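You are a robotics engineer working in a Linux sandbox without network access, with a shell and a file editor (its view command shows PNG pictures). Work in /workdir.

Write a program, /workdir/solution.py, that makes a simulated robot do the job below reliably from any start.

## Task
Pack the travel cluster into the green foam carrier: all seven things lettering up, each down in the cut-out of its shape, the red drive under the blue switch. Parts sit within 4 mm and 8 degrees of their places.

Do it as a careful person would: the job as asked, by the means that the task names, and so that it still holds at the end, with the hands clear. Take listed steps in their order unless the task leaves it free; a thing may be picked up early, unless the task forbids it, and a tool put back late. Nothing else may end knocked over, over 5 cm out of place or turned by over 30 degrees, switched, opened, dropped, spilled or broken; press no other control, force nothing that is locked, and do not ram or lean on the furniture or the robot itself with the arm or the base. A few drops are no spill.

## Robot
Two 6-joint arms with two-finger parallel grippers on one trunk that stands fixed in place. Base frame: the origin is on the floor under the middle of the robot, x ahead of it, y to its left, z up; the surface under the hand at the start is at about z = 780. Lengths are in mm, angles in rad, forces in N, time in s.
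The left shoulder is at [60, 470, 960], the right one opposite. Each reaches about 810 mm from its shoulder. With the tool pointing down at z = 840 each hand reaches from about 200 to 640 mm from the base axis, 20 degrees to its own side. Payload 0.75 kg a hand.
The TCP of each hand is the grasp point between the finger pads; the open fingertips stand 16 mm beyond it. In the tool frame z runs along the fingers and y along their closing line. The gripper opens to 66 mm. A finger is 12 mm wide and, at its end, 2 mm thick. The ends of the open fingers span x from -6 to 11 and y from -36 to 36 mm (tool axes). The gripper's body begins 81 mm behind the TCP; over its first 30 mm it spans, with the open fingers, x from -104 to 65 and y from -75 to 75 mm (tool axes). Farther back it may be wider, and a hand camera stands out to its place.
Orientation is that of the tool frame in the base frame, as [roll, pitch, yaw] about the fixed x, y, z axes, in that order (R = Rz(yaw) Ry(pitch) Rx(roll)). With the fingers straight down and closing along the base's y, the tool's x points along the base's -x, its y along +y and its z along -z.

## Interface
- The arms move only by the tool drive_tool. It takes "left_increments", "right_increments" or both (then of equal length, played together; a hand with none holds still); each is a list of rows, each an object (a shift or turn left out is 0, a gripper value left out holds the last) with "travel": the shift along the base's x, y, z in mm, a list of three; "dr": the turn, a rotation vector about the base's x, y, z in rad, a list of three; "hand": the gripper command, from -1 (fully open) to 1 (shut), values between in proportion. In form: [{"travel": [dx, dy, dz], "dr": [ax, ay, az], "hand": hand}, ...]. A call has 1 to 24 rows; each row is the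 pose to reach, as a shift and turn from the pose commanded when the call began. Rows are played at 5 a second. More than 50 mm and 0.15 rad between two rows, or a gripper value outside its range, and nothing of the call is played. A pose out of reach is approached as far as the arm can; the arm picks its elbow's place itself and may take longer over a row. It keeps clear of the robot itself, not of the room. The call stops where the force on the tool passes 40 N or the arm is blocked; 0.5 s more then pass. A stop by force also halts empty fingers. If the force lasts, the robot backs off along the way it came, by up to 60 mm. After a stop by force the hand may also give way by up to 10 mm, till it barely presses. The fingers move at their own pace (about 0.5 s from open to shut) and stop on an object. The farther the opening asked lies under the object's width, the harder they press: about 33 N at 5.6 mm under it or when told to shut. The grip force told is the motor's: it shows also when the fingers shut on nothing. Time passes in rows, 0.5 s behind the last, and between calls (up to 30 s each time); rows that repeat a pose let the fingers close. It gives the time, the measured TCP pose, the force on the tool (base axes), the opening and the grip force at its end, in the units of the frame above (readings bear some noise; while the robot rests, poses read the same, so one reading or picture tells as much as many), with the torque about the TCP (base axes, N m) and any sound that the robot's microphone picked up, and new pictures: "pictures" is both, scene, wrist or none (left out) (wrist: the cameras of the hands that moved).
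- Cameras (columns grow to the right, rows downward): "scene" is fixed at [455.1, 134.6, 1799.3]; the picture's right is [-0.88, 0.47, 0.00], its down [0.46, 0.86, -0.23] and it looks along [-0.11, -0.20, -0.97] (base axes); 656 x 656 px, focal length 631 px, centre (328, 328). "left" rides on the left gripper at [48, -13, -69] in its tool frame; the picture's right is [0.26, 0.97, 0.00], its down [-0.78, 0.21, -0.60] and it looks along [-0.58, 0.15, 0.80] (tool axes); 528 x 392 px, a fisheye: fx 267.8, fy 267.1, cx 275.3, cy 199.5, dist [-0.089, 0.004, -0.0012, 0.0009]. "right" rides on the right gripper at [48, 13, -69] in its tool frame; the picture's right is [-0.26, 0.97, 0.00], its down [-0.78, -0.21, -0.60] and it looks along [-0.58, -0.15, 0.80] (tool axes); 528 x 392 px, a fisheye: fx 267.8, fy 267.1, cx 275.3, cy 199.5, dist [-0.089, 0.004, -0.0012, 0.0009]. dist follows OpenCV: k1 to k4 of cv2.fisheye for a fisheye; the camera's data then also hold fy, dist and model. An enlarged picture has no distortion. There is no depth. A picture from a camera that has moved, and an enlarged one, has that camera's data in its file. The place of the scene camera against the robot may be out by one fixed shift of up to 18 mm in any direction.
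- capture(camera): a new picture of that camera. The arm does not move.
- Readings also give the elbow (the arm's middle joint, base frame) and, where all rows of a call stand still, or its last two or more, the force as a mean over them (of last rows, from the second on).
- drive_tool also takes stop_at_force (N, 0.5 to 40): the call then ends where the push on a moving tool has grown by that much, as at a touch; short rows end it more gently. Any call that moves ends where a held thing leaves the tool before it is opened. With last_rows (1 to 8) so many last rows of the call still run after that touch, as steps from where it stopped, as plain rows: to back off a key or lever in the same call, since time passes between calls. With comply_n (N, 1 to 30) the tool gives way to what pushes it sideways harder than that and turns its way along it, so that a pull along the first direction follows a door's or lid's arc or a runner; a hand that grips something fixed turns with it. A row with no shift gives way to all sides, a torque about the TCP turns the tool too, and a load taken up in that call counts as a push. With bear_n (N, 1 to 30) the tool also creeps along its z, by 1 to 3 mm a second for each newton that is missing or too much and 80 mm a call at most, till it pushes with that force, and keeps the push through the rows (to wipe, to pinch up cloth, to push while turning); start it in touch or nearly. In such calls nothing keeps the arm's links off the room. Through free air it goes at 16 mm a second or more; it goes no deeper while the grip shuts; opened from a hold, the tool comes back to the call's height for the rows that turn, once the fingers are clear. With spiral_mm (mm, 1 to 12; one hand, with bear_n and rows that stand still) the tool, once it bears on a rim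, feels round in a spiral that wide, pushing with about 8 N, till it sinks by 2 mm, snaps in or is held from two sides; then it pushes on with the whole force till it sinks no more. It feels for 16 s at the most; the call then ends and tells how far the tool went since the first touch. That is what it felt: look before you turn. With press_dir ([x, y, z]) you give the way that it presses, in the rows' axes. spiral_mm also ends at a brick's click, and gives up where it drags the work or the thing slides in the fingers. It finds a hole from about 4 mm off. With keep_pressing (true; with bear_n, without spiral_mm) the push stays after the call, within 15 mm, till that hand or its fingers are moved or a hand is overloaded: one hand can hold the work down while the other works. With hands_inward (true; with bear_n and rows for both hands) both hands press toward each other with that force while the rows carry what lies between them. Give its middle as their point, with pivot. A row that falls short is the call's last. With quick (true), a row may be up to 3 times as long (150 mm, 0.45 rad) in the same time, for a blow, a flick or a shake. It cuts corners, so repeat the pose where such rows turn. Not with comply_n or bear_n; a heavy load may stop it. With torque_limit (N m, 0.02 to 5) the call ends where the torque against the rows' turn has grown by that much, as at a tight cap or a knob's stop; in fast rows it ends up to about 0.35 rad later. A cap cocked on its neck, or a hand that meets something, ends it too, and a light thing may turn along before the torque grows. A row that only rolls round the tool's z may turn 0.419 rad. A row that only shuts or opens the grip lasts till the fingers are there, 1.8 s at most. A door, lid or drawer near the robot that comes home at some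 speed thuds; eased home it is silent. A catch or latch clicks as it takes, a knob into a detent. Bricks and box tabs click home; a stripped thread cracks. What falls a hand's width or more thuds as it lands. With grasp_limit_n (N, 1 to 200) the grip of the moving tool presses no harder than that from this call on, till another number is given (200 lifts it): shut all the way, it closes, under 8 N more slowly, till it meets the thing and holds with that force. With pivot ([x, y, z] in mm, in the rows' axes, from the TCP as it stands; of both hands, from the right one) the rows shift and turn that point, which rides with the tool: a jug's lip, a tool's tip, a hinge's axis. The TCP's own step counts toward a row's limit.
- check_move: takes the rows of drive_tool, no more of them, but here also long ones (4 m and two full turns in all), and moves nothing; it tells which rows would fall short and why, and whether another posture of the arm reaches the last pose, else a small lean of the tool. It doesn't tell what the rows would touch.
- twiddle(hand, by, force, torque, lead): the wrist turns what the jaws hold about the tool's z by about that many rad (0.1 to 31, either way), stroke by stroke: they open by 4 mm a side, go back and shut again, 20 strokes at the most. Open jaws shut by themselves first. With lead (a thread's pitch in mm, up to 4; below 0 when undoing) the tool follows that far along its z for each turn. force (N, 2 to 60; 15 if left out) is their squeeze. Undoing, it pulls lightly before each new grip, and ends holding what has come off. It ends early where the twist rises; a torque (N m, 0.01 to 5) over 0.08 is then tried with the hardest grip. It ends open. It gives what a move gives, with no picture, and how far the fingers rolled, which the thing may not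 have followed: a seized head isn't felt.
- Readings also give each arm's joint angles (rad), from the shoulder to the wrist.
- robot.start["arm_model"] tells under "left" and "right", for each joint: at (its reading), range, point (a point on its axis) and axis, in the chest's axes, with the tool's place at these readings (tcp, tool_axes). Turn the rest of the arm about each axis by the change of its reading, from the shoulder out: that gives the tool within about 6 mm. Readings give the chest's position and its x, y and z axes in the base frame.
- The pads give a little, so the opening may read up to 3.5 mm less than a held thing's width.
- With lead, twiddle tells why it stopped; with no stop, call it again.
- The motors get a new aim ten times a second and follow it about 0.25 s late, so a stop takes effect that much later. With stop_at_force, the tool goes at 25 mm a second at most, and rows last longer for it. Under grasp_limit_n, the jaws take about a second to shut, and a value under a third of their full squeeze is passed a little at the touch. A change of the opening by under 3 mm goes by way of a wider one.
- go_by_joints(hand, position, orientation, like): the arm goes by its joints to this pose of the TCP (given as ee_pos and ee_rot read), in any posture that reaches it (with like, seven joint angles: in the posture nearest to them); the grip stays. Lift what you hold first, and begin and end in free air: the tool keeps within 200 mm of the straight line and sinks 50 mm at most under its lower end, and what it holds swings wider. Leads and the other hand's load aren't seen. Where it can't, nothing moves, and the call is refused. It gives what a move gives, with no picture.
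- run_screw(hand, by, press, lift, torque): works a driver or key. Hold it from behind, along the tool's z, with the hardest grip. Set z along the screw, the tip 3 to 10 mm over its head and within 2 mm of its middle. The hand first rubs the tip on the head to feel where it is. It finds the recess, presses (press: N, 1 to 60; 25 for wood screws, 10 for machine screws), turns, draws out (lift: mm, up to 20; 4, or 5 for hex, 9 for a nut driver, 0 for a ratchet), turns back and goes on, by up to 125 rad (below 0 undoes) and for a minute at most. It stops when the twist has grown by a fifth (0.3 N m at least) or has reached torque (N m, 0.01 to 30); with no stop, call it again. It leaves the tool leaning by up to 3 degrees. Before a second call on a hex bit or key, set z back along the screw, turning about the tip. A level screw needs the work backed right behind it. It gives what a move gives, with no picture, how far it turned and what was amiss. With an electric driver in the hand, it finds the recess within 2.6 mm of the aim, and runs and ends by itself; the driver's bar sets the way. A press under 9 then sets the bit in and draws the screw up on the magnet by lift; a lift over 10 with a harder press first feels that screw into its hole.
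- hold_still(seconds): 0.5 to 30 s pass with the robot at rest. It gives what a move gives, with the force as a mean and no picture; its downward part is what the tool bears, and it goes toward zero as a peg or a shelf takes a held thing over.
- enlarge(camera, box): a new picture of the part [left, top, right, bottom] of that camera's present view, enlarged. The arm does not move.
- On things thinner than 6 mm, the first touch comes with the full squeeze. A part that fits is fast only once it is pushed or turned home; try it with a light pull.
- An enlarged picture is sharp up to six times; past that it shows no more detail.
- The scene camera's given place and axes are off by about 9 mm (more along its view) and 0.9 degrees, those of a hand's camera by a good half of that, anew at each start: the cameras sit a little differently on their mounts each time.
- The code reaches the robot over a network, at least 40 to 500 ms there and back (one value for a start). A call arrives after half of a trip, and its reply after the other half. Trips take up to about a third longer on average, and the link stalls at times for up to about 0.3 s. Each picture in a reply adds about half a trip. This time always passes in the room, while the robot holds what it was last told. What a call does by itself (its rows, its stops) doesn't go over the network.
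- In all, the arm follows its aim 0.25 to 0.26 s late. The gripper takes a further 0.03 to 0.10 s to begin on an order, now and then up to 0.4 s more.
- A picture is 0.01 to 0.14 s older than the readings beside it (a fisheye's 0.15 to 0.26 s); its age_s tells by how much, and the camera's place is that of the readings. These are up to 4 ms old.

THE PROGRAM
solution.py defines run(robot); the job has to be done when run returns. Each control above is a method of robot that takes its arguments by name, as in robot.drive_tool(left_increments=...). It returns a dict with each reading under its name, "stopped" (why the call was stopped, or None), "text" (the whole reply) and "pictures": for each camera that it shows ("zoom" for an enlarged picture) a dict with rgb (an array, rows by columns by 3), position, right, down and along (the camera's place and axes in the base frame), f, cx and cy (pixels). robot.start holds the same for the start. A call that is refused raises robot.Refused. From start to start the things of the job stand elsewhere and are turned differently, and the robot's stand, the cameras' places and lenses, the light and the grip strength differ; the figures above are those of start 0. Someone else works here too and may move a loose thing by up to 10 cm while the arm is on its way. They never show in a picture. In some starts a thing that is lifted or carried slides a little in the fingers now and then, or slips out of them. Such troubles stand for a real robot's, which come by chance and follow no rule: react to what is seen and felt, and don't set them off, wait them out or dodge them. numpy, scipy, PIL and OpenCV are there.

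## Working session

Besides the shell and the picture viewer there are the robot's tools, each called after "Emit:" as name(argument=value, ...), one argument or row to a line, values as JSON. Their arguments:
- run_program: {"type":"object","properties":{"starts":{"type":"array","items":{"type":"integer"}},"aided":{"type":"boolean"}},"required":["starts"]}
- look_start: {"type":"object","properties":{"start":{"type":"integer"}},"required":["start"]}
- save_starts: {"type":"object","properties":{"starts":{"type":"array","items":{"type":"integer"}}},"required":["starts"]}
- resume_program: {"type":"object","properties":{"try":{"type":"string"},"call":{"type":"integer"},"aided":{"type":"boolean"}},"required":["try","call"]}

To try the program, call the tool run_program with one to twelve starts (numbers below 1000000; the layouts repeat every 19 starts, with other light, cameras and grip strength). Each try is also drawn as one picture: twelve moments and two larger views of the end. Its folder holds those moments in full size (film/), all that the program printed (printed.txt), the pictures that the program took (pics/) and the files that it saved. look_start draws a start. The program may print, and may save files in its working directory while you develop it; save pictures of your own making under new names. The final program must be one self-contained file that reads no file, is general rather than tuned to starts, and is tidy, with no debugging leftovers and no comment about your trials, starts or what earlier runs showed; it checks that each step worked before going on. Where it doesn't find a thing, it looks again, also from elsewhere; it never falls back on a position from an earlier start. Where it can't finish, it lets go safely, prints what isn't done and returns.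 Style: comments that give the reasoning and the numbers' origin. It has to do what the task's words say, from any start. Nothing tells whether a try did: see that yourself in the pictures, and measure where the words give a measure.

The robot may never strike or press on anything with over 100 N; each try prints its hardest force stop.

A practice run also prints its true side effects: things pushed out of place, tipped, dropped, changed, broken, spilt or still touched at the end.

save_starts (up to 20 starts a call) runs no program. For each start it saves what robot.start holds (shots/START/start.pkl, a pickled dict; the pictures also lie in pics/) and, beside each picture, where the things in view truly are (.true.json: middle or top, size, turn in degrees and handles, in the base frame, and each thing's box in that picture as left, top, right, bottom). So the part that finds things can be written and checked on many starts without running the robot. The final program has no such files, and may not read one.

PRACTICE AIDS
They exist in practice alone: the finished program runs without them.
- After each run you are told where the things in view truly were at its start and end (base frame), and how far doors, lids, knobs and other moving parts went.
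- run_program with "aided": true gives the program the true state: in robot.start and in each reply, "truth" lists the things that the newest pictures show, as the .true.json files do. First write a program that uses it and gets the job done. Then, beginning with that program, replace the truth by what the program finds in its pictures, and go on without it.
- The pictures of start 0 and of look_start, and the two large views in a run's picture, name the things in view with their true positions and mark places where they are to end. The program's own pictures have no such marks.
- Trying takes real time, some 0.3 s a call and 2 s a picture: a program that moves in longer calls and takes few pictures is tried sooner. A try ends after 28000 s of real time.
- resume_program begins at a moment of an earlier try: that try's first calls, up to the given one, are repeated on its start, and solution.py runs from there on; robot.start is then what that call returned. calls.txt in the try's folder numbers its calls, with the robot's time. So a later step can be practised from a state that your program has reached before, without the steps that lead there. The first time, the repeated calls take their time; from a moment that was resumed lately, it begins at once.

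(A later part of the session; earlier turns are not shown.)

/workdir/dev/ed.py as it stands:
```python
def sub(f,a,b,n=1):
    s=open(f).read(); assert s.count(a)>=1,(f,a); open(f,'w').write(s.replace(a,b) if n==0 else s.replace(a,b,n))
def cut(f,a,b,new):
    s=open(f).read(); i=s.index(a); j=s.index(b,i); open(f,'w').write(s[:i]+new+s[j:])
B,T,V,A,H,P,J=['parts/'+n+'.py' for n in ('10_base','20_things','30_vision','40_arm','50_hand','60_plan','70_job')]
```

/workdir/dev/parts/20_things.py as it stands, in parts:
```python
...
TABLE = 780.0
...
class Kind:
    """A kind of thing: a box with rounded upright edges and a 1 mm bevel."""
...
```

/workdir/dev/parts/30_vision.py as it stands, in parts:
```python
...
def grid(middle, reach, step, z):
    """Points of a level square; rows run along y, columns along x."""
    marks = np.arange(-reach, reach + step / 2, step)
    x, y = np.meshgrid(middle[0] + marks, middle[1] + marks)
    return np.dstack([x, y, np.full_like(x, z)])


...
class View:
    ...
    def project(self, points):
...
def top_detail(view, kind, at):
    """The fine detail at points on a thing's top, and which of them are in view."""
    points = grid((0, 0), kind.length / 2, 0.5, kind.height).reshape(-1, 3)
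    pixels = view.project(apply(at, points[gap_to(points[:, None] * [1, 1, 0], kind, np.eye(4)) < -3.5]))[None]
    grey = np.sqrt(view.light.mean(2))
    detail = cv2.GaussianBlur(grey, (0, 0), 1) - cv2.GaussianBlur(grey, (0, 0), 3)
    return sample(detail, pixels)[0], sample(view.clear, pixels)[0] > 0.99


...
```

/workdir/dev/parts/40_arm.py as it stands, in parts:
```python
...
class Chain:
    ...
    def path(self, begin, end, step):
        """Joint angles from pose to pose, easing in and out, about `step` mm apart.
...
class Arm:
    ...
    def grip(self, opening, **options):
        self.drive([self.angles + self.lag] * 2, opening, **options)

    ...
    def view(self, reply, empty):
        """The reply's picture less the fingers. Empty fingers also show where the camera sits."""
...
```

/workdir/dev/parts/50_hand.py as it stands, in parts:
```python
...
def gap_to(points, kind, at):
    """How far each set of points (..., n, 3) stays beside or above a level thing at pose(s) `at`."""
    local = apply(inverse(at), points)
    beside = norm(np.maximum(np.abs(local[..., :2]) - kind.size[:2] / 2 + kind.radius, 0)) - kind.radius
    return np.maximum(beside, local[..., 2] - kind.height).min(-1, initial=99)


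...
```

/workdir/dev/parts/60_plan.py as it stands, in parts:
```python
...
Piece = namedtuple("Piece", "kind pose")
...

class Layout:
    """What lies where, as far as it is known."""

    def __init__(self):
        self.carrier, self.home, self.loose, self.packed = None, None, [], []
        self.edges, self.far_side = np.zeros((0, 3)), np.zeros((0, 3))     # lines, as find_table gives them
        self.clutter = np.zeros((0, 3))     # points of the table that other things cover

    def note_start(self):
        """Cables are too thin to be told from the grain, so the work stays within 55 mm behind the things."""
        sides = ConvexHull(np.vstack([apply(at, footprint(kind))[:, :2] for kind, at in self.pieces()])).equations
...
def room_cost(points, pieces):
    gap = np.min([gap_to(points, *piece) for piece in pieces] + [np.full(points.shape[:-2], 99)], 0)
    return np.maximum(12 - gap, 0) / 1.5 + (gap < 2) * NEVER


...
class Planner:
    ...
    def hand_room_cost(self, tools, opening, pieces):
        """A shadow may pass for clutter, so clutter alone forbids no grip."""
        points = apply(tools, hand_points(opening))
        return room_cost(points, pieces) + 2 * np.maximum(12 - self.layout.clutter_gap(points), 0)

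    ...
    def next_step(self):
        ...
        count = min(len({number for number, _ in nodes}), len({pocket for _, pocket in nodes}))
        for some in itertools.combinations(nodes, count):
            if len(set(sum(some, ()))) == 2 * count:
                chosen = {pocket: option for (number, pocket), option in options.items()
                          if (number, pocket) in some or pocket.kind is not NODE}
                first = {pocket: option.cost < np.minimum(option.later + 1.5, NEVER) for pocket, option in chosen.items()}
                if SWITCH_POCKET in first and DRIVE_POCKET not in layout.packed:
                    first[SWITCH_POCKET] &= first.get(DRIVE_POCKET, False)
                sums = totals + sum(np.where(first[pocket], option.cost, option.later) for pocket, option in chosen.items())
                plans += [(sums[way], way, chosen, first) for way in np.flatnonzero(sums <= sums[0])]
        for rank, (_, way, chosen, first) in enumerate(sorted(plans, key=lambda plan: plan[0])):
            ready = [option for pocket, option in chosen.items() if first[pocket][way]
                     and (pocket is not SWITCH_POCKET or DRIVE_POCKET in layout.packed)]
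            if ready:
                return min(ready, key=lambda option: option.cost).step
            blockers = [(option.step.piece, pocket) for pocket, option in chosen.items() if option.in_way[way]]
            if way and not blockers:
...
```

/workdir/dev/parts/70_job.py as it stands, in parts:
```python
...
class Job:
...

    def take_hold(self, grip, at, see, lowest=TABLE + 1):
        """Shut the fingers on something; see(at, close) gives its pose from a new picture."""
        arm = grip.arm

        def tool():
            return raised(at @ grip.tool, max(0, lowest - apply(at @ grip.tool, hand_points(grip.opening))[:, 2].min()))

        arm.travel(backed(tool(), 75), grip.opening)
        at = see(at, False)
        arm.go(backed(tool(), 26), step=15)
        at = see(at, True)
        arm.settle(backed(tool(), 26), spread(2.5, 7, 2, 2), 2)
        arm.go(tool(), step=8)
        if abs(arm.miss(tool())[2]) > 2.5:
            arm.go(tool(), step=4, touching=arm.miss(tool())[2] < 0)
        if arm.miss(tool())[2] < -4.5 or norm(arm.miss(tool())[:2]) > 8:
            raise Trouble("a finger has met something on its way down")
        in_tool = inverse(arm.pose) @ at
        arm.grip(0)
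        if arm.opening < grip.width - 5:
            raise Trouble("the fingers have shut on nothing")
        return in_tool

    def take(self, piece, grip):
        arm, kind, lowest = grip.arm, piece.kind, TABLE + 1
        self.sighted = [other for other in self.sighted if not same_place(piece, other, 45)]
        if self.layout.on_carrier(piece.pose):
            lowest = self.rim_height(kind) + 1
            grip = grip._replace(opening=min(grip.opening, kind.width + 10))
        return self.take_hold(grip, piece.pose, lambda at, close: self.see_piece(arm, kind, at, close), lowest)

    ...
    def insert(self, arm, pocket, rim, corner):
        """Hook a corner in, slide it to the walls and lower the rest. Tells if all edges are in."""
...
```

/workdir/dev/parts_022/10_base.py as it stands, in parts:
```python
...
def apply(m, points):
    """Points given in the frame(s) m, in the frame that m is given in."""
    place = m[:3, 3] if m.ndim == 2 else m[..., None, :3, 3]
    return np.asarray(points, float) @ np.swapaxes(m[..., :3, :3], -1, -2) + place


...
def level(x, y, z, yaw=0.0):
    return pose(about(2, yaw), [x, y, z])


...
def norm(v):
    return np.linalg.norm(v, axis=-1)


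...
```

View /workdir/runs/023_start0/film.png

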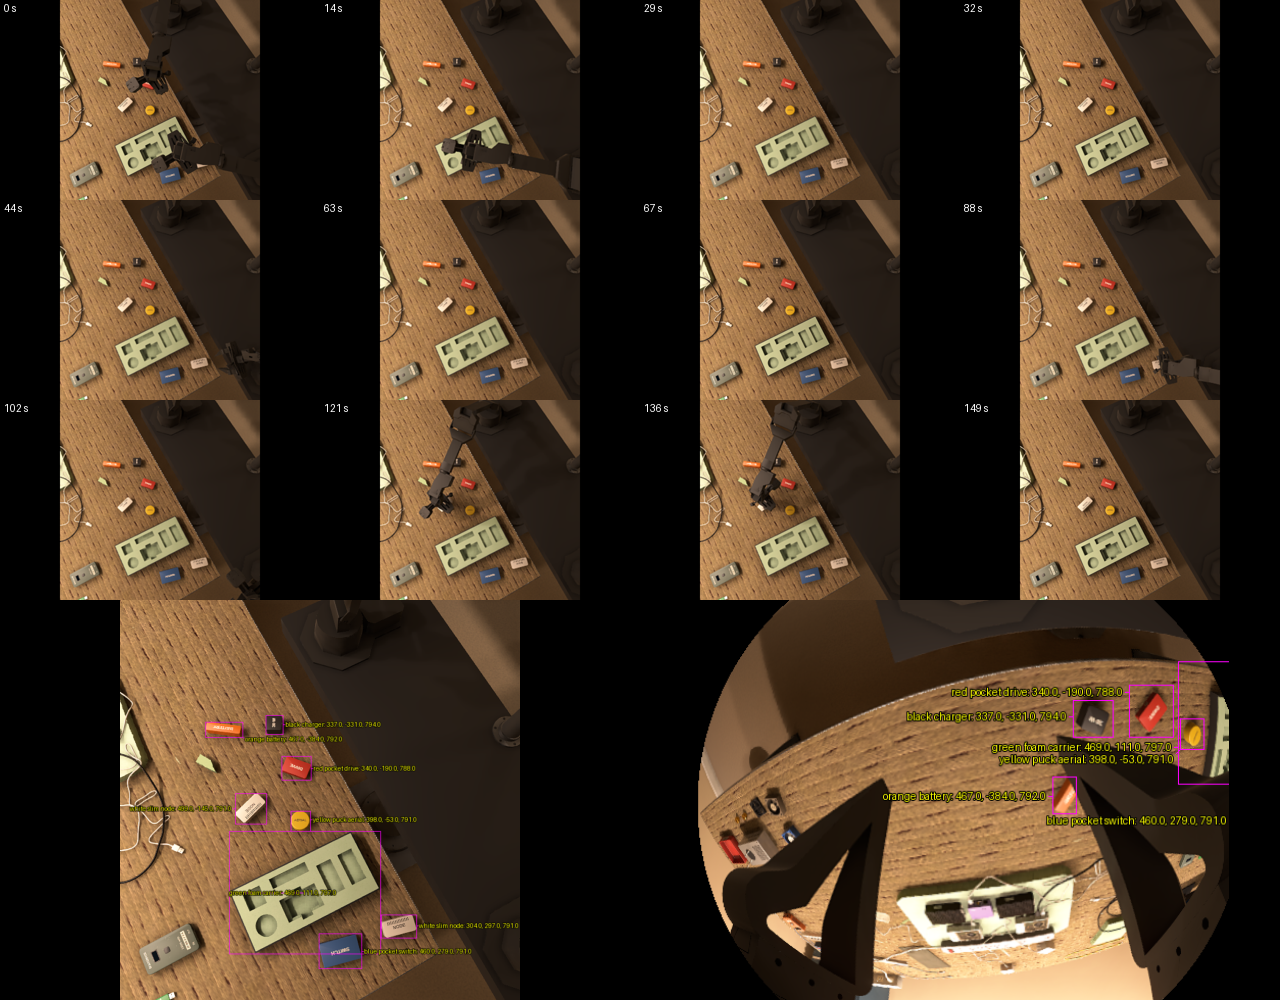

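```bash
cd /workdir/dev; cat > /tmp/e.py <<'EOF'
import sys; sys.path.insert(0,'.')
from ed import *
sub(V,'''    points = grid((0, 0), kind.length / 2, 0.5, kind.height).reshape(-1, 3)
    pixels = view.project(apply(at, points[gap_to(points[:, None] * [1, 1, 0], kind, np.eye(4)) < -3.5]))[None]
''','''    points = grid((0, 0), kind.size[:2].max() / 2, 0.5, kind.height).reshape(-1, 3)
    radius = max(kind.radius, 4)
    inside = norm(np.maximum(np.abs(points[:, :2]) - kind.size[:2] / 2 + radius, 0)) < radius - 3.5
    pixels = view.project(apply(at, points[inside]))[None]
''')
sub(P,'''        return room_cost(points, pieces) + 2 *''','''        return room_cost(points, [*pieces, CHEST]) + 2 *''')
sub(P,'''

class Layout:''','''
CHEST = Piece(Kind("chest", None, (380, 1300, 100), 2), level(0, 0, TABLE))     # the robot lets no hand in there


class Layout:''')
sub(J,'''    def take_hold(self, grip, at, see, lowest=TABLE + 1):''','''    def take_hold(self, grip, at, see, lowest=-np.inf):''')
sub(J,'''        arm, kind, lowest = grip.arm, piece.kind, TABLE + 1
''','''        arm, kind, lowest = grip.arm, piece.kind, -np.inf
''')
EOF
python3 /tmp/e.py; grep -n "lowest" parts/*.py
```

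```text
parts/50_hand.py:102:        lowest = fingers[..., 2].min(1)
parts/50_hand.py:104:        shift = UP * (2 - lowest.min())
parts/50_hand.py:106:        if lowest.max() + shift[2] < kind.height - 5 and gap_to(fingers + shift, kind, np.eye(4)).min() > 4:
parts/70_job.py:227:    def take_hold(self, grip, at, see, lowest=-np.inf):
parts/70_job.py:232:            return raised(at @ grip.tool, max(0, lowest - apply(at @ grip.tool, hand_points(grip.opening))[:, 2].min()))
parts/70_job.py:251:        arm, kind, lowest = grip.arm, piece.kind, -np.inf
parts/70_job.py:254:            lowest = self.rim_height(kind) + 1
parts/70_job.py:256:        return self.take_hold(grip, piece.pose, lambda at, close: self.see_piece(arm, kind, at, close), lowest)
parts/70_job.py:266:            lowest = [apply(at, piece.kind.hull)[:, 2].min() for at in (lay, arm.pose @ arm.held)]
parts/70_job.py:267:            arm.go(raised(arm.pose, lowest[0] - lowest[1] - 2), step=6, touching=True)
```

```bash
cd /workdir/dev; sed -i 's/for pocket, option in chosen.items())$/for pocket, option in chosen.items())/' parts/60_plan.py; ./mk.sh harness.py flip.py
```

```text
2003 ../solution.py
```

Emit:
run_program(
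  starts=[0,2,22,6,7,10,15,18],
)

```text
start 0: the program ran to its end; ended at 255 s after 115 calls; force stops 0; side effects: none; picture: runs/024_start0/film.png
truly, at the start (base frame, mm): green foam carrier middle [469.0, 111.0, 797.0], turned -2.0 degrees; red pocket drive middle [340.0, -190.0, 788.0], turned -48.0 degrees; blue pocket switch middle [460.0, 279.0, 791.0], turned -14.0 degrees; white slim node middle [304.0, 297.0, 791.0], turned 165.0 degrees; white slim node middle [500.0, -141.0, 791.0], turned -161.0 degrees; orange battery middle [467.0, -384.0, 792.0], turned -35.0 degrees; black charger middle [337.0, -331.0, 794.0], turned -118.0 degrees; yellow puck aerial middle [398.0, -53.0, 791.0], turned 153.0 degrees; foam wedge middle [556.0, -313.0, 789.0], turned -90.0 degrees; router lead usb plug middle [715.0, -140.0, 784.0], turned 37.0 degrees
truly, at the end (base frame, mm): green foam carrier middle [469.0, 111.0, 797.0], turned -2.0 degrees; red pocket drive middle [340.0, -190.0, 788.0], turned -48.0 degrees; blue pocket switch middle [460.0, 279.0, 791.0], turned -14.0 degrees; white slim node middle [338.0, 272.0, 791.0], turned -180.0 degrees; white slim node middle [500.0, -141.0, 791.0], turned -161.0 degrees; orange battery middle [467.0, -384.0, 792.0], turned -35.0 degrees; black charger middle [337.0, -331.0, 794.0], turned -118.0 degrees; yellow puck aerial middle [398.0, -53.0, 791.0], turned 153.0 degrees
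truly, parts that move: charge level button slides from 0 (shut) to 1 (open) mm: -0 at the start, -0 to -0 on the way, -0 at the end
the white node lies otherwise than was planned for
the white node lies otherwise than was planned for
test over: flat again
Not packed: red drive, blue switch, white node, white node, orange battery, black charger, yellow aerial

start 2: the program ran to its end; ended at 237 s after 100 calls; force stops 0; side effects: none; picture: runs/024_start2/film.png
truly, at the start (base frame, mm): green foam carrier middle [457.0, 110.0, 797.0], turned 1.0 degrees; red pocket drive middle [354.0, -248.0, 788.0], turned -90.0 degrees; blue pocket switch middle [481.0, 328.0, 791.0], turned 15.0 degrees; white slim node middle [336.0, 308.0, 791.0], turned -56.0 degrees; white slim node middle [320.0, -131.0, 791.0], turned 159.0 degrees; orange battery middle [432.0, -341.0, 792.0], turned -20.0 degrees; black charger middle [457.0, -49.0, 794.0], turned 25.0 degrees; yellow puck aerial middle [579.0, -130.0, 791.0], turned -20.0 degrees; foam wedge middle [556.0, -313.0, 789.0], turned -90.0 degrees
truly, at the end (base frame, mm): green foam carrier middle [457.0, 110.0, 797.0], turned 1.0 degrees; red pocket drive middle [354.0, -248.0, 788.0], turned -90.0 degrees; blue pocket switch middle [481.0, 328.0, 791.0], turned 15.0 degrees; white slim node middle [336.0, 308.0, 791.0], turned -56.0 degrees; white slim node middle [320.0, -131.0, 791.0], turned 159.0 degrees; orange battery middle [432.0, -341.0, 792.0], turned -20.0 degrees; black charger middle [442.0, -121.0, 794.0], turned -45.0 degrees; yellow puck aerial middle [579.0, -130.0, 791.0], turned -20.0 degrees
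truly, parts that move: charge level button slides from 0 (shut) to 1 (open) mm: -0 at the start, -0 to -0 on the way, -0 at the end
the black charger lies otherwise than was planned for
test over: flat again
Not packed: red drive, blue switch, white node, white node, orange battery, black charger, yellow aerial

start 22: the program ran to its end; ended at 320 s after 126 calls; force stops 0; side effects: none; picture: runs/024_start22/film.png
truly, at the start (base frame, mm): green foam carrier middle [415.0, -45.0, 797.0], turned -90.0 degrees; red pocket drive middle [290.0, -171.0, 788.0], turned 81.0 degrees; blue pocket switch middle [500.0, 222.0, 791.0], turned 2.0 degrees; white slim node middle [329.0, 229.0, 791.0], turned 90.0 degrees; white slim node middle [530.0, -295.0, 791.0], turned -1.0 degrees; orange battery middle [357.0, -500.0, 792.0], turned -160.0 degrees; black charger middle [582.0, -116.0, 794.0], turned 119.0 degrees; yellow puck aerial middle [373.0, -371.0, 791.0], turned 141.0 degrees; foam wedge middle [556.0, -413.0, 789.0], turned -90.0 degrees; thin foam sliver middle [620.0, -466.0, 781.0], turned -90.0 degrees; router lead usb plug middle [715.0, -240.0, 784.0], turned 37.0 degrees
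truly, at the end (base frame, mm): green foam carrier middle [415.0, -45.0, 797.0], turned -90.0 degrees; red pocket drive middle [290.0, -171.0, 788.0], turned 81.0 degrees; blue pocket switch middle [473.0, 207.0, 791.0], turned -117.0 degrees; white slim node middle [329.0, 229.0, 791.0], turned 90.0 degrees; white slim node middle [530.0, -295.0, 791.0], turned -1.0 degrees; orange battery middle [357.0, -500.0, 792.0], turned -160.0 degrees; black charger middle [558.0, -144.0, 794.0], turned 117.0 degrees; yellow puck aerial middle [373.0, -371.0, 791.0], turned 141.0 degrees
truly, parts that move: charge level button slides from 0 (shut) to 1 (open) mm: -0 at the start, -0 to -0 on the way, -0 at the end
the blue switch is no longer where it was
the blue switch lies otherwise than was planned for
the blue switch lies otherwise than was planned for
test over: flat again
Not packed: red drive, blue switch, white node, white node, orange battery, black charger, yellow aerial

start 6: the program ran to its end; ended at 722 s after 312 calls; force stops 0; side effects: none; picture: runs/024_start6/film.png
truly, at the start (base frame, mm): green foam carrier middle [440.0, 234.0, 797.0], turned -179.0 degrees; red pocket drive middle [308.0, 65.0, 788.0], turned -118.0 degrees; blue pocket switch middle [443.0, 395.0, 791.0], turned -131.0 degrees; white slim node middle [294.0, 404.0, 791.0], turned 122.0 degrees; white slim node middle [350.0, -45.0, 791.0], turned 108.0 degrees; orange battery middle [466.0, 69.0, 792.0], turned 25.0 degrees; black charger middle [447.0, -223.0, 794.0], turned 35.0 degrees; yellow puck aerial middle [313.0, -362.0, 791.0], turned 43.0 degrees; foam wedge middle [556.0, -263.0, 789.0], turned -90.0 degrees; router lead usb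 plug middle [715.0, -90.0, 784.0], turned 37.0 degrees
truly, at the end (base frame, mm): green foam carrier middle [381.0, 178.0, 797.0], turned -132.0 degrees; blue pocket switch middle [387.0, 147.0, 813.0], turned -132.0 degrees; white slim node middle [469.0, 277.0, 814.0], turned 138.0 degrees; white slim node middle [429.0, 229.0, 814.0], turned 138.0 degrees; orange battery middle [453.0, -86.0, 792.0], turned -23.0 degrees; black charger middle [272.0, 114.0, 811.0], turned -132.0 degrees; yellow puck aerial middle [326.0, 65.0, 813.0], turned -22.0 degrees
truly, parts that move: charge level button slides from 0 (shut) to 1 (open) mm: -0 at the start, -0 to -0 on the way, -0 at the end
the orange battery lies otherwise than was planned for
the orange battery lies otherwise than was planned for
the orange battery lies otherwise than was planned for
the orange battery lies otherwise than was planned for
test over: flat again
Not packed: orange battery
The carrier is not back where it stood.

start 7: the program ran to its end; ended at 1129 s after 408 calls; force stops 0; side effects: none; picture: runs/024_start7/film.png
truly, at the start (base frame, mm): green foam carrier middle [527.0, 67.0, 797.0], turned -34.0 degrees; red pocket drive middle [389.0, -188.0, 788.0], turned 67.0 degrees; blue pocket switch middle [512.0, 312.0, 791.0], turned 106.0 degrees; white slim node middle [377.0, 308.0, 791.0], turned 105.0 degrees; white slim node middle [554.0, -194.0, 791.0], turned -20.0 degrees; orange battery middle [438.0, -402.0, 792.0], turned -55.0 degrees; black charger middle [348.0, -362.0, 794.0], turned 41.0 degrees; yellow puck aerial middle [305.0, -187.0, 791.0], turned 161.0 degrees; foam wedge middle [556.0, -313.0, 789.0], turned -90.0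 degrees; router lead usb plug middle [715.0, -140.0, 784.0], turned 37.0 degrees
truly, at the end (base frame, mm): green foam carrier middle [527.0, 67.0, 797.0], turned -34.0 degrees; red pocket drive middle [389.0, -188.0, 788.0], turned 67.0 degrees; blue pocket switch middle [512.0, 312.0, 791.0], turned 106.0 degrees; white slim node middle [377.0, 308.0, 791.0], turned 105.0 degrees; white slim node middle [554.0, -194.0, 791.0], turned -20.0 degrees; orange battery middle [438.0, -402.0, 792.0], turned -55.0 degrees; black charger middle [348.0, -362.0, 794.0], turned 41.0 degrees; yellow puck aerial middle [318.0, -143.0, 804.0], turned 6.0 degrees
the yellow aerial lies otherwise than was planned for
the yellow aerial lies otherwise than was planned for
the yellow aerial lies otherwise than was planned for
the yellow aerial lies otherwise than was planned for
the yellow aerial lies otherwise than was planned for
the yellow aerial lies otherwise than was planned for
the yellow aerial lies otherwise than was planned for
the yellow aerial lies otherwise than was planned for
the fingers have shut on nothing
the yellow aerial lies otherwise than was planned for
the yellow aerial lies otherwise than was planned for
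the yellow aerial lies otherwise than was planned for
the fingers have shut on nothing
the yellow aerial lies otherwise than was planned for
the yellow aerial lies otherwise than was planned for
the yellow aerial lies otherwise than was planned for
the fingers have shut on nothing
the yellow aerial lies otherwise than was planned for
the yellow aerial lies otherwise than was planned for
the fingers have shut on nothing
the fingers have shut on nothing
the yellow aerial lies otherwise than was planned for
the yellow aerial lies otherwise than was planned for
the yellow aerial lies otherwise than was planned for
the fingers have shut on nothing
the yellow aerial lies otherwise than was planned for
the yellow aerial lies otherwise than was planned for
the yellow aerial lies otherwise than was planned for
the fingers have shut on nothing
the yellow aerial lies otherwise than was planned for
the yellow aerial lies otherwise than was planned for
the fingers have shut on nothing
the fingers have shut on nothing
the yellow aerial lies otherwise than was planned for
the yellow aerial lies otherwise than was planned for
the yellow aerial lies otherwise than was planned for
the yellow aerial lies otherwise than was planned for
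the yellow aerial lies otherwise than was planned for
the fingers have shut on nothing
Not packed: red drive, blue switch, white node, white node, orange battery, black charger, yellow aerial

start 10: the program ran to its end; ended at 268 s after 117 calls; force stops 0; side effects: none; picture: runs/024_start10/film.png
truly, at the start (base frame, mm): green foam carrier middle [376.0, 142.0, 797.0], turned -89.0 degrees; red pocket drive middle [327.0, -323.0, 788.0], turned -176.0 degrees; blue pocket switch middle [464.0, 400.0, 791.0], turned 130.0 degrees; white slim node middle [295.0, 397.0, 791.0], turned -159.0 degrees; white slim node middle [534.0, -39.0, 791.0], turned 55.0 degrees; orange battery middle [449.0, -174.0, 792.0], turned -160.0 degrees; black charger middle [453.0, -333.0, 794.0], turned -163.0 degrees; yellow puck aerial middle [335.0, -151.0, 791.0], turned 143.0 degrees; foam wedge middle [556.0, -213.0, 789.0], turned -90.0 degrees; router lead usb plug middle [715.0, -40.0, 784.0], turned 37.0 degrees
truly, at the end (base frame, mm): green foam carrier middle [378.0, 141.0, 797.0], turned -90.0 degrees; red pocket drive middle [327.0, -323.0, 788.0], turned -176.0 degrees; blue pocket switch middle [464.0, 400.0, 791.0], turned 130.0 degrees; white slim node middle [378.0, 271.0, 814.0], turned -180.0 degrees; white slim node middle [539.0, -102.0, 820.0], turned -93.0 degrees; orange battery middle [449.0, -174.0, 792.0], turned -160.0 degrees; black charger middle [453.0, -333.0, 794.0], turned -163.0 degrees; yellow puck aerial middle [335.0, -151.0, 791.0], turned 143.0 degrees
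truly, parts that move: charge level button slides from 0 (shut) to 1 (open) mm: -0 at the start, -0 to -0 on the way, -0 at the end
test over
Not packed: red drive, blue switch, white node, orange battery, black charger, yellow aerial

start 15: the program ran to its end; ended at 176 s after 72 calls; force stops 1, the hardest at 53 N; side effects: none; picture: runs/024_start15/film.png
truly, at the start (base frame, mm): green foam carrier middle [443.0, -27.0, 797.0], turned -85.0 degrees; red pocket drive middle [302.0, -321.0, 788.0], turned 114.0 degrees; blue pocket switch middle [336.0, 220.0, 791.0], turned -132.0 degrees; white slim node middle [284.0, 89.0, 791.0], turned -96.0 degrees; white slim node middle [480.0, -509.0, 791.0], turned 85.0 degrees; orange battery middle [473.0, -288.0, 792.0], turned 70.0 degrees; black charger middle [368.0, -432.0, 794.0], turned 49.0 degrees; yellow puck aerial middle [293.0, -53.0, 791.0], turned 161.0 degrees; foam wedge middle [556.0, -413.0, 789.0], turned -90.0 degrees
truly, at the end (base frame, mm): green foam carrier middle [443.0, -27.0, 797.0], turned -85.0 degrees; red pocket drive middle [336.0, -281.0, 788.0], turned 67.0 degrees; blue pocket switch middle [336.0, 220.0, 791.0], turned -132.0 degrees; white slim node middle [284.0, 89.0, 791.0], turned -96.0 degrees; white slim node middle [480.0, -509.0, 791.0], turned 85.0 degrees; orange battery middle [473.0, -288.0, 792.0], turned 70.0 degrees; black charger middle [368.0, -432.0, 794.0], turned 49.0 degrees; yellow puck aerial middle [293.0, -53.0, 791.0], turned 161.0 degrees
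truly, parts that move: charge level button slides from 0 (shut) to 1 (open) mm: -0 at the start, -0 to -0 on the way, -0 at the end
the red drive lies otherwise than was planned for
the red drive lies otherwise than was planned for
the right arm was stopped: stopped in row 4 (right hand): the force on the tool passed its limit at 53 N (the readings are from after the stop); the commanded pose is now the measured one
test over: flat again
Not packed: red drive, blue switch, white node, white node, orange battery, black charger, yellow aerial

start 18: the program ran to its end; ended at 223 s after 96 calls; force stops 0; side effects: none; picture: runs/024_start18/film.png
truly, at the start (base frame, mm): green foam carrier middle [441.0, -62.0, 797.0], turned -2.0 degrees; red pocket drive middle [314.0, -248.0, 788.0], turned -42.0 degrees; blue pocket switch middle [444.0, 232.0, 791.0], turned 74.0 degrees; white slim node middle [448.0, 114.0, 791.0], turned -42.0 degrees; white slim node middle [524.0, -313.0, 791.0], turned -55.0 degrees; orange battery middle [354.0, -387.0, 792.0], turned -155.0 degrees; black charger middle [601.0, -310.0, 794.0], turned -86.0 degrees; yellow puck aerial middle [460.0, -520.0, 791.0], turned -94.0 degrees; foam wedge middle [556.0, -413.0, 789.0], turned -90.0 degrees
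truly, at the end (base frame, mm): green foam carrier middle [441.0, -62.0, 797.0], turned -2.0 degrees; red pocket drive middle [314.0, -248.0, 788.0], turned -42.0 degrees; blue pocket switch middle [444.0, 232.0, 791.0], turned 74.0 degrees; white slim node middle [448.0, 114.0, 791.0], turned -42.0 degrees; white slim node middle [524.0, -313.0, 791.0], turned -55.0 degrees; orange battery middle [403.0, -450.0, 792.0], turned 68.0 degrees; black charger middle [601.0, -310.0, 794.0], turned -86.0 degrees; yellow puck aerial middle [460.0, -520.0, 791.0], turned -94.0 degrees
truly, parts that move: charge level button slides from 0 (shut) to 1 (open) mm: -0 at the start, -0 to -0 on the way, -0 at the end
the orange battery lies otherwise than was planned for
the orange battery lies otherwise than was planned for
test over: flat again
Not packed: red drive, blue switch, white node, white node, orange battery, black charger, yellow aerial
```

```bash
cd /workdir; for s in 0 2 22 6 7 10 15 18; do echo "--- $s"; grep -E "^==|^!!|lettered" runs/024_start$s/log.txt | cut -c1-150 | head -48; done
```

```text
--- 0
== turn white node [80. 38. 22.] from [304. 295. 780.] to [306. 320.] 90 left lean -35 t=40 cpu=4 mem=183
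        lettered white node True 0.132 vis 0.90
!! the white node lies otherwise than was planned for
== relay white node from [311.4 247.7 780. ] to [306. 272.] left lean -0 t=58 cpu=6 mem=183
        lettered white node True 0.168 vis 1.00
        lettered white node True 0.180 vis 1.00
== turn white node [80. 38. 22.] from [306. 272. 780.] to [322. 272.] 68 left lean -35 t=103 cpu=8 mem=183
        lettered white node True 0.127 vis 1.00
        lettered white node True 0.201 vis 1.00
== turn white node [22. 38. 80.] from [322. 272. 780.] to [322. 272.] 23 left lean 55 t=146 cpu=11 mem=183
        lettered white node False 0.028 vis 0.93
        lettered white node False 0.026 vis 1.00
!! UPSET DONE white node 0 2
== relay white node from [323.8 267.8 780. ] to [323.8 267.8] left lean -0 t=198 cpu=15 mem=183
        lettered white node False 0.008 vis 1.00
!! the white node lies otherwise than was planned for
== turn white node [80. 38. 22.] from [324.9 268.5 777.6] to [322. 272.] 68 left lean -35 t=216 cpu=18 mem=183
        lettered white node False 0.019 vis 1.00
        lettered white node False 0.012 vis 1.00
== turn white node [22. 38. 80.] from [322. 272. 780.] to [338. 272.] 0 left lean 55 t=261 cpu=22 mem=183
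        lettered white node True 0.054 vis 0.91
        lettered white node True 0.063 vis 1.00
!! test over: flat again
!! Not packed: red drive, blue switch, white node, white node, orange battery, black charger, yellow aerial
--- 2
== turn black charger [44. 44. 28.] from [454.3 -50.2 780. ] to [418. -96.] 90 right lean -35 t=37 cpu=5 mem=183
        lettered black charger True 0.189 vis 1.00
        lettered black charger True 0.234 vis 1.00
== turn black charger [28. 44. 44.] from [418. -96. 780.] to [ 434. -128.] 135 left lean 55 t=93 cpu=7 mem=183
        lettered black charger False 0.010 vis 1.00
        lettered black charger False 0.002 vis 1.00
!! UPSET DONE black charger 0 2
== relay black charger from [ 442.1 -123.5  780. ] to [ 442.1 -123.5] right lean -0 t=150 cpu=9 mem=183
        lettered black charger False 0.005 vis 1.00
!! the black charger lies otherwise than was planned for
== turn black charger [44. 44. 28.] from [ 441.5 -120.1  774.8] to [ 434. -128.] 90 right lean -35 t=165 cpu=12 mem=183
        lettered black charger False 0.006 vis 1.00
        lettered black charger False 0.005 vis 1.00
== turn black charger [28. 44. 44.] from [ 434. -128.  780.] to [ 434. -128.] 135 left lean 55 t=213 cpu=15 mem=183
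        lettered black charger True 0.051 vis 1.00
        lettered black charger True 0.044 vis 1.00
!! test over: flat again
!! Not packed: red drive, blue switch, white node, white node, orange battery, black charger, yellow aerial
--- 22
== turn blue switch [94. 56. 23.] from [498.2 219.4 780. ] to [466. 240.] 68 left lean -35 t=40 cpu=4 mem=179
        lettered blue switch True 0.085 vis 0.91
        lettered blue switch True 0.092 vis 0.98
== turn blue switch [23. 56. 94.] from [466. 240. 780.] to [466. 224.] 135 left lean 55 t=103 cpu=7 mem=179
!! the blue switch is no longer where it was
== turn blue switch [23. 56. 94.] from [483.4 226.  780. ] to [482. 224.] 68 left lean 55 t=127 cpu=9 mem=179
        lettered blue switch False 0.010 vis 1.00
        lettered blue switch False 0.007 vis 0.99
!! UPSET DONE blue switch 0 2
== relay blue switch from [468.  221.5 780. ] to [468.  221.5] left lean -0 t=180 cpu=12 mem=179
        lettered blue switch False 0.004 vis 1.00
!! the blue switch lies otherwise than was planned for
== drag black charger [-26.1 -30.3   0. ] right lean -20 t=194 cpu=15 mem=179
        lettered black charger True 0.202 vis 1.00
        lettered black charger True 0.221 vis 1.00
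== turn blue switch [94. 56. 23.] from [466.  219.6 774.3] to [466. 224.] 68 left lean -35 t=232 cpu=17 mem=179
        lettered blue switch False 0.003 vis 0.81
        lettered blue switch False 0.006 vis 1.00
== turn blue switch [23. 56. 94.] from [466. 224. 780.] to [482. 208.] 180 left lean 55 t=274 cpu=21 mem=179
        lettered blue switch True 0.106 vis 1.00
!! the blue switch lies otherwise than was planned for
== turn blue switch [23. 56. 94.] from [484.7 209.9 780. ] to [482. 208.] 68 left lean 55 t=297 cpu=24 mem=179
        lettered blue switch True 0.073 vis 1.00
        lettered blue switch True 0.067 vis 1.00
!! test over: flat again
!! Not packed: red drive, blue switch, white node, white node, orange battery, black charger, yellow aerial
--- 6
== turn orange battery [97. 24. 24.] from [464.4  69.6 780. ] to [466.  64.] 90 left lean -35 t=39 cpu=5 mem=181
        lettered orange battery True 0.074 vis 1.00
        lettered orange battery True 0.086 vis 1.00
== turn orange battery [24. 24. 97.] from [466.  64. 780.] to [466.  64.] 158 left lean 55 t=97 cpu=7 mem=181
!! UPSET DONE orange battery 1 2
== relay orange battery from [469.7  79.6 780. ] to [469.7  79.6] left lean -0 t=155 cpu=9 mem=181
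        lettered orange battery False 0.007 vis 1.00
!! the orange battery lies otherwise than was planned for
== turn orange battery [97. 24. 24.] from [472.9  75.5 779.1] to [482.  64.] -90 left lean -35 t=182 cpu=12 mem=181
        lettered orange battery False 0.022 vis 1.00
        lettered orange battery False 0.010 vis 1.00
== drag orange battery [-36.7  15.8   0. ] right lean -38 t=237 cpu=15 mem=181
        lettered orange battery False 0.010 vis 0.72
!! the orange battery lies otherwise than was planned for
== pack red drive from [304.9  63.4 780. ] left lean -0 t=262 cpu=19 mem=192
        lettered red drive True 0.106 vis 1.00
        lettered red drive True 0.123 vis 1.00
        lettered red drive True 0.119 vis 1.00
== pack blue switch from [439.  397.7 780. ] left lean -0 t=329 cpu=23 mem=200
        lettered blue switch True 0.128 vis 1.00
        lettered blue switch True 0.137 vis 1.00
        lettered blue switch True 0.140 vis 1.00
== pack white node from [350.4 -44.4 780. ] left lean -10 t=393 cpu=27 mem=208
        lettered white node True 0.160 vis 1.00
        lettered white node True 0.191 vis 1.00
        lettered white node True 0.191 vis 1.00
== drag carrier [-140.  -80.   45.] left lean -0 t=463 cpu=31 mem=208
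== pack white node from [291.3 404.3 780. ] left lean -0 t=512 cpu=34 mem=208
        lettered white node True 0.152 vis 1.00
        lettered white node True 0.206 vis 1.00
        lettered white node True 0.210 vis 1.00
== pack yellow aerial from [ 315.4 -362.9  780. ] right lean -10 t=585 cpu=38 mem=208
        lettered yellow aerial True 0.055 vis 1.00
        lettered yellow aerial True 0.101 vis 1.00
        lettered yellow aerial True 0.068 vis 1.00
== pack black charger from [ 448.2 -222.9  780. ] right lean -20 t=646 cpu=41 mem=208
        lettered black charger True 0.183 vis 1.00
        lettered black charger True 0.188 vis 1.00
        lettered black charger True 0.145 vis 1.00
== drag orange battery [18.5 35.5  0. ] left lean -0 t=732 cpu=46 mem=208
        lettered orange battery True 0.044 vis 1.00
!! the orange battery lies otherwise than was planned for
== turn orange battery [24. 24. 97.] from [497.5  64.7 780. ] to [450. -96.] 158 left lean 55 t=747 cpu=47 mem=208
        lettered orange battery False 0.008 vis 1.00
!! the orange battery lies otherwise than was planned for
== turn orange battery [24. 24. 97.] from [484.5  66.7 763.5] to [450. -96.] 158 left lean 55 t=767 cpu=48 mem=208
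        lettered orange battery True 0.073 vis 0.90
        lettered orange battery True 0.075 vis 1.00
--- 7
== turn yellow aerial [50. 50. 23.] from [ 305.1 -189.5  780. ] to [ 290. -176.] 90 right lean -35 t=41 cpu=4 mem=183
        lettered yellow aerial True 0.045 vis 1.00
        lettered yellow aerial True 0.066 vis 1.00
== turn yellow aerial [23. 50. 50.] from [ 290. -176.  780.] to [ 306. -160.] 90 left lean 55 t=91 cpu=7 mem=188
        lettered yellow aerial False 0.006 vis 1.00
        lettered yellow aerial False 0.005 vis 1.00
!! UPSET DONE yellow aerial 0 2
== relay yellow aerial from [ 304.1 -161.1  780. ] to [ 304.1 -161.1] right lean -0 t=150 cpu=9 mem=188
        lettered yellow aerial False 0.008 vis 1.00
!! the yellow aerial lies otherwise than was planned for
== turn yellow aerial [50. 50. 23.] from [ 307.4 -157.1  783. ] to [ 306. -144.] 90 right lean -35 t=166 cpu=11 mem=188
        lettered yellow aerial False 0.019 vis 1.00
        lettered yellow aerial False 0.008 vis 1.00
== turn yellow aerial [23. 50. 50.] from [ 306. -144.  780.] to [ 306. -144.] 90 left lean 55 t=214 cpu=14 mem=193
        lettered yellow aerial True 0.029 vis 1.00
        lettered yellow aerial False 0.023 vis 1.00
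!! the yellow aerial lies otherwise than was planned for
== turn yellow aerial [23. 50. 50.] from [ 314.7 -148.6  777.2] to [ 322. -144.] 0 right lean 55 t=243 cpu=17 mem=193
        lettered yellow aerial False 0.006 vis 1.00
!! the yellow aerial lies otherwise than was planned for
== turn yellow aerial [23. 50. 50.] from [ 307.8 -141.5  782.9] to [ 306. -144.] 90 left lean 55 t=265 cpu=20 mem=199
        lettered yellow aerial True 0.031 vis 1.00
        lettered yellow aerial False 0.026 vis 1.00
!! the yellow aerial lies otherwise than was planned for
== turn yellow aerial [23. 50. 50.] from [ 315.5 -148.7  776.3] to [ 306. -160.] 0 right lean 55 t=290 cpu=23 mem=199
        lettered yellow aerial False 0.006 vis 1.00
!! the yellow aerial lies otherwise than was planned for
== turn yellow aerial [23. 50. 50.] from [ 307.2 -141.5  783.3] to [ 322. -144.] 90 left lean 55 t=312 cpu=25 mem=199
        lettered yellow aerial True 0.029 vis 1.00
        lettered yellow aerial False 0.028 vis 1.00
!! the yellow aerial lies otherwise than was planned for
== turn yellow aerial [23. 50. 50.] from [ 316.2 -148.1  777.5] to [ 322. -144.] 0 right lean 55 t=334 cpu=28 mem=199
        lettered yellow aerial False 0.005 vis 1.00
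!! the yellow aerial lies otherwise than was planned for
== relay yellow aerial from [ 307.5 -141.3  782.5] to [ 306. -144.] right lean -0 t=355 cpu=31 mem=199
        lettered yellow aerial True 0.057 vis 1.00
        lettered yellow aerial False 0.022 vis 1.00
!! the yellow aerial lies otherwise than was planned for
== relay yellow aerial from [ 317.6 -147.3  782. ] to [ 322. -144.] right lean -20 t=375 cpu=33 mem=199
        lettered yellow aerial True 0.046 vis 1.00
        lettered yellow aerial True 0.075 vis 1.00
!! the fingers have shut on nothing
== turn yellow aerial [23. 50. 50.] from [ 316.4 -149.8  780. ] to [ 322. -144.] 90 left lean 55 t=398 cpu=36 mem=199
        lettered yellow aerial False 0.025 vis 1.00
!! the yellow aerial lies otherwise than was planned for
== turn yellow aerial [23. 50. 50.] from [ 317.9 -143.7  775.5] to [ 306. -128.] 0 right lean 55 t=416 cpu=38 mem=199
        lettered yellow aerial False 0.004 vis 1.00
!! the yellow aerial lies otherwise than was planned for
--- 10
== turn white node [80. 38. 22.] from [535.1 -38.9 780. ] to [514. -32.] 158 right lean -35 t=42 cpu=4 mem=184
        lettered white node True 0.156 vis 1.00
        lettered white node True 0.206 vis 1.00
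== turn white node [38. 22. 80.] from [514. -32. 780.] to [514.   0.] 90 left lean 55 t=102 cpu=8 mem=184
!! UPSET DONE white node 1 2
== turn white node [80. 22. 38.] from [517.8   3.7 780. ] to [530.   0.] 180 right lean -35 t=159 cpu=12 mem=184
== drag white node [   0. -100.    0.] right lean -30 t=219 cpu=17 mem=184
        lettered white node True 0.046 vis 1.00
        lettered white node True 0.071 vis 1.00
== pack white node from [294.2 398.1 780. ] left lean -0 t=265 cpu=22 mem=349
        lettered white node True 0.169 vis 1.00
        lettered white node True 0.157 vis 1.00
        lettered white node True 0.193 vis 1.00
!! test over
!! Not packed: red drive, blue switch, white node, orange battery, black charger, yellow aerial
--- 15
== turn red drive [72. 44. 16.] from [ 303.4 -312.1  780. ] to [ 306. -320.] 90 right lean -35 t=45 cpu=4 mem=184
        lettered red drive True 0.103 vis 1.00
        lettered red drive True 0.125 vis 1.00
== turn red drive [16. 44. 72.] from [ 306. -320.  780.] to [ 306. -320.] 90 right lean 55 t=98 cpu=6 mem=184
        lettered red drive False 0.005 vis 0.93
!! the red drive lies otherwise than was planned for
== turn red drive [16. 44. 72.] from [ 318.5 -300.4  768.4] to [ 322. -288.] -113 right lean 55 t=117 cpu=8 mem=184
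        lettered red drive False 0.005 vis 1.00
        lettered red drive False 0.003 vis 1.00
!! UPSET DONE red drive 0 2
== relay red drive from [ 337.  -271.9  780. ] to [ 337.  -271.9] right lean -0 t=165 cpu=10 mem=184
        lettered red drive False 0.005 vis 1.00
!! the red drive lies otherwise than was planned for
== turn red drive [72. 44. 16.] from [ 335.7 -272.5  775.1] to [ 338. -272.] 112 right lean -35 t=177 cpu=11 mem=184
        lettered red drive False 0.010 vis 1.00
        lettered red drive False 0.006 vis 1.00
!! the right arm was stopped: stopped in row 4 (right hand): the force on the tool passed its limit at 53 N (the readings are from after the stop); th
!! test over: flat again
!! Not packed: red drive, blue switch, white node, white node, orange battery, black charger, yellow aerial
--- 18
== turn orange battery [97. 24. 24.] from [ 353.8 -385.8  780. ] to [ 354. -384.] 90 right lean -35 t=44 cpu=5 mem=178
        lettered orange battery True 0.075 vis 1.00
        lettered orange battery True 0.090 vis 0.81
!! the orange battery lies otherwise than was planned for
== turn orange battery [97. 24. 24.] from [ 413.6 -453.8  780. ] to [ 418. -464.] -90 right lean -35 t=65 cpu=7 mem=178
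        lettered orange battery True 0.085 vis 1.00
        lettered orange battery True 0.075 vis 0.97
== turn orange battery [24. 24. 97.] from [ 418. -464.  780.] to [ 402. -448.] 68 right lean 55 t=113 cpu=10 mem=178
        lettered orange battery False 0.008 vis 1.00
        lettered orange battery False 0.012 vis 0.94
!! UPSET DONE orange battery 0 2
== relay orange battery from [ 402.9 -448.4  780. ] to [ 402.9 -448.4] right lean -0 t=158 cpu=11 mem=178
        lettered orange battery False 0.006 vis 1.00
!! the orange battery lies otherwise than was planned for
== turn orange battery [97. 24. 24.] from [ 404.7 -451.1  775.2] to [ 402. -448.] -67 right lean -35 t=170 cpu=13 mem=178
        lettered orange battery False 0.007 vis 1.00
        lettered orange battery False 0.003 vis 0.94
== turn orange battery [24. 24. 97.] from [ 402. -448.  780.] to [ 402. -448.] 68 right lean 55 t=220 cpu=16 mem=178
        lettered orange battery True 0.072 vis 0.99
        lettered orange battery True 0.077 vis 0.92
!! test over: flat again
!! Not packed: red drive, blue switch, white node, white node, orange battery, black charger, yellow aerial
```

```bash
cd /workdir; grep -n -B16 -A14 "force on the tool" runs/024_start15/log.txt | cut -c1-220; echo; grep -n -A12 "turn blue switch \[23. 56. 94.\] from \[466. 240" runs/024_start22/log.txt | cut -c1-220
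```

```text
112-      #19 S red drive[72. 16. 44.] at [ 347.2 -275.2  779.9] yaw 66.7 tilt 0.4 moved [-3.1  8.9 -0.1 -0.1  0.4  0.7] q 0.58 98 n3
113-      #19 S blue switch at [331.9 229.7 779.3] yaw 47.6 tilt 0.7 moved [-1.4  0.3 -0.7 -0.1 -0.7 -0.4] q 1.00 223 n1
114-      #19 S white node at [ 484.5 -497.4  779.5] yaw 85.7 tilt 0.3 moved [ 0.   0.5 -0.5  0.3  0.1  1.7] q 0.89 156 n1
115-      #19 S white node at [281.   97.2 780. ] yaw 85.0 tilt 0.0 moved [-0.3  1.5 -0.  -0.  -0.  -5. ] q 1.00 176 n1
116-      #19 S orange battery at [ 474.3 -277.2  779.4] yaw 70.4 tilt 0.5 moved [ 1.3  0.1 -0.6  0.5  0.1 -1.6] q 1.00 186 n1
117-      #19 S black charger at [ 371.1 -422.3  779.8] yaw 49.1 tilt 0.2 moved [ 0.1 -0.7 -0.2  0.1  0.1  1.1] q 1.00 146 n1
118-      #19 S yellow aerial at [292.4 -44.8 779.9] yaw -4.3 tilt 0.2 moved [-0.1  0.2 -0.1  0.2 -0.  -4.3] q 1.00 133 n1
119-  survey carrier [442.8 -17.2] -84.1 [('charger', 371.0, -422.0, 780.0, 49), ('node', 281.0, 97.0, 780.0, 85), ('battery', 475.0, -277.0, 780.0, 70), ('switch', 332.0, 229.0, 780.0, 48), ('node', 485.0, -497.0, 780.0
120-== turn red drive [72. 44. 16.] from [ 335.7 -272.5  775.1] to [ 338. -272.] 112 right lean -35 t=177 cpu=11 mem=184
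121-    go right [ 306.6 -346.2  854.1] miss [ 2.1  2.4 -0.1  1.  -1.4 -0.3] open 60.0 
122-      #20 W red drive[72. 44. 16.] at [ 327.6 -286.6  765.9] yaw 67.3 tilt 6.3 moved [-16.2   2.4  -9.2   0.8   6.2  -1.2] q 0.93 156 n1
123-        lettered red drive False 0.010 vis 1.00
124-    go right [ 308.7 -332.3  804.6] miss [ 0.   0.5 -1.  -0.2  0.   0.4] open 60.0 
125-      #21 W red drive[72. 44. 16.] at [ 320.4 -286.1  765.4] yaw 68.2 tilt 7.2 moved [-4.1  7.  -0.4  2.1  6.8  0.8] q 0.90 151 n1
126-        lettered red drive False 0.006 vis 1.00
127-    go right [ 302.7 -332.1  804.2] miss [-0.8 -0.6  0.2  0.2  0.3 -0.3] open 60.0 
128:!! the right arm was stopped: stopped in row 4 (right hand): the force on the tool passed its limit at 53 N (the readings are from after the stop); the commanded pose is now the measured one
129-    go right [ 295.5 -346.4  822.6] miss [ 1.  -0.8  1.   0.6 -0.2 -0. ] open 65.5 
130-    go right [ 224.1 -517.1 1116.1] miss [-2.7 -0.5  1.2 -0.7 -1.7 -0.4] open 65.5 
131-      #22 S carrier at [442.8 -17.2 814.5] yaw -84.1 tilt 0.7 moved [-0.  -0.   0.5 -0.7 -0.1 -0. ] q 1.00 602 n1
132-      #22 S red drive at [ 336.7 -272.   779.2] yaw 68.3 tilt 0.2 moved [-0.8 -0.6 -0.8 -0.   0.2  2.3] q 0.81 135 n3
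133-      #22 S red drive[16. 44. 72.] at [ 341.4 -295.1  780. ] yaw 66.9 tilt 0.2 moved [ 1.  -1.7 -0.   0.1 -0.2 -5.1] q 0.29 48 n3
134-      #22 S red drive[72. 16. 44.] at [ 347.1 -275.2  779.9] yaw 66.5 tilt 0.4 moved [-0.8  9.9 -0.1 -0.2  0.4  0.5] q 0.58 98 n3
135-      #22 S blue switch at [331.9 229.7 779.3] yaw 47.6 tilt 0.7 moved [-1.3  0.3 -0.7 -0.1 -0.6 -0.4] q 1.00 223 n1
136-      #22 S white node at [ 484.5 -497.4  779.5] yaw 85.7 tilt 0.3 moved [ 0.   0.5 -0.5  0.3  0.1  1.7] q 0.88 155 n1
137-      #22 S white node at [281.   97.2 780. ] yaw 85.0 tilt 0.0 moved [-0.3  1.5 -0.  -0.  -0.  -5. ] q 1.00 176 n1
138-      #22 S orange battery at [ 474.3 -277.2  779.4] yaw 70.3 tilt 0.5 moved [ 1.4  0.1 -0.6  0.5  0.1 -1.7] q 1.00 186 n1
139-      #22 S black charger at [ 371.1 -422.3  779.8] yaw 49.1 tilt 0.2 moved [ 0.1 -0.7 -0.2  0.1  0.1  1.1] q 1.00 146 n1
140-      #22 S yellow aerial at [292.4 -44.8 779.9] yaw -2.3 tilt 0.1 moved [-0.1  0.2 -0.1  0.1 -0.  -2.3] q 1.00 133 n1
141-  survey carrier [442.8 -17.2] -84.1 [('charger', 371.0, -422.0, 780.0, 49), ('battery', 475.0, -277.0, 780.0, 70), ('node', 281.0, 97.0, 780.0, 85), ('switch', 332.0, 229.0, 780.0, 48), ('node', 485.0, -497.0, 780.0
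142-!! test over: flat again

63:== turn blue switch [23. 56. 94.] from [466. 240. 780.] to [466. 224.] 135 left lean 55 t=103 cpu=7 mem=179
64-    go left [493.4 306.1 915.1] miss [ 0.1 -0.7 10.  -0.3 -1.6 -0. ] open 65.9 
65-      #11 W blue switch[23. 56. 94.] at [485.8 231.6 780.3] yaw 61.6 tilt 1.3 moved [ -0.2 -21.5   0.3  -1.    0.8  -5.9] q 0.22 50 n3
66-      #11 W blue switch at [504.4 181.9 781.1] yaw 74.1 tilt 6.7 moved [-14.2   1.7   1.1  -6.7  -0.5  -4. ] q 0.52 117 n3
67-      #11 W blue switch[94. 23. 56.] at [491.  203.  789.1] yaw 74.4 tilt 5.0 moved [-20.7  -0.9   9.1  -4.9  -0.9   2.4] q 0.48 107 n3
68-!! the blue switch is no longer where it was
69-    go left [508.3 340.7 930.6] miss [-0.5  0.2  1.   0.3 -0.4  0.1] open 65.9 
70-    go left [ 224.3  517.1 1115.9] miss [-1.5  0.6 -5.6 -0.2 -1.6  1.2] open 65.9 
71-      #12 S carrier at [411.6 -46.1 814.2] yaw -90.4 tilt 1.1 moved [-0.  -0.   0.2 -1.1 -0.1  0. ] q 1.00 602 n1
72-      #12 S red drive at [ 283.2 -171.7  779.3] yaw 82.0 tilt 0.2 moved [-0.9  0.7 -0.7 -0.2  0.2  4. ] q 0.90 150 n1
73-      #12 S blue switch at [481.9 253.6 779.6] yaw 140.1 tilt 0.3 moved [-2.8 -8.  -0.4  0.1  0.3 -9.9] q 0.30 68 n3
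74-      #12 S blue switch[23. 56. 94.] at [482.2 226.3 779.4] yaw 58.9 tilt 0.6 moved [ -7.5 -11.4  -0.6   0.6   0.3  -1.1] q 0.97 216 n1
75-      #12 S blue switch[94. 23. 56.] at [487.4 232.8 780.1] yaw 149.3 tilt 0.4 moved [-7.  -2.6  0.1  0.3 -0.1 11.3] q 0.52 115 n3
```

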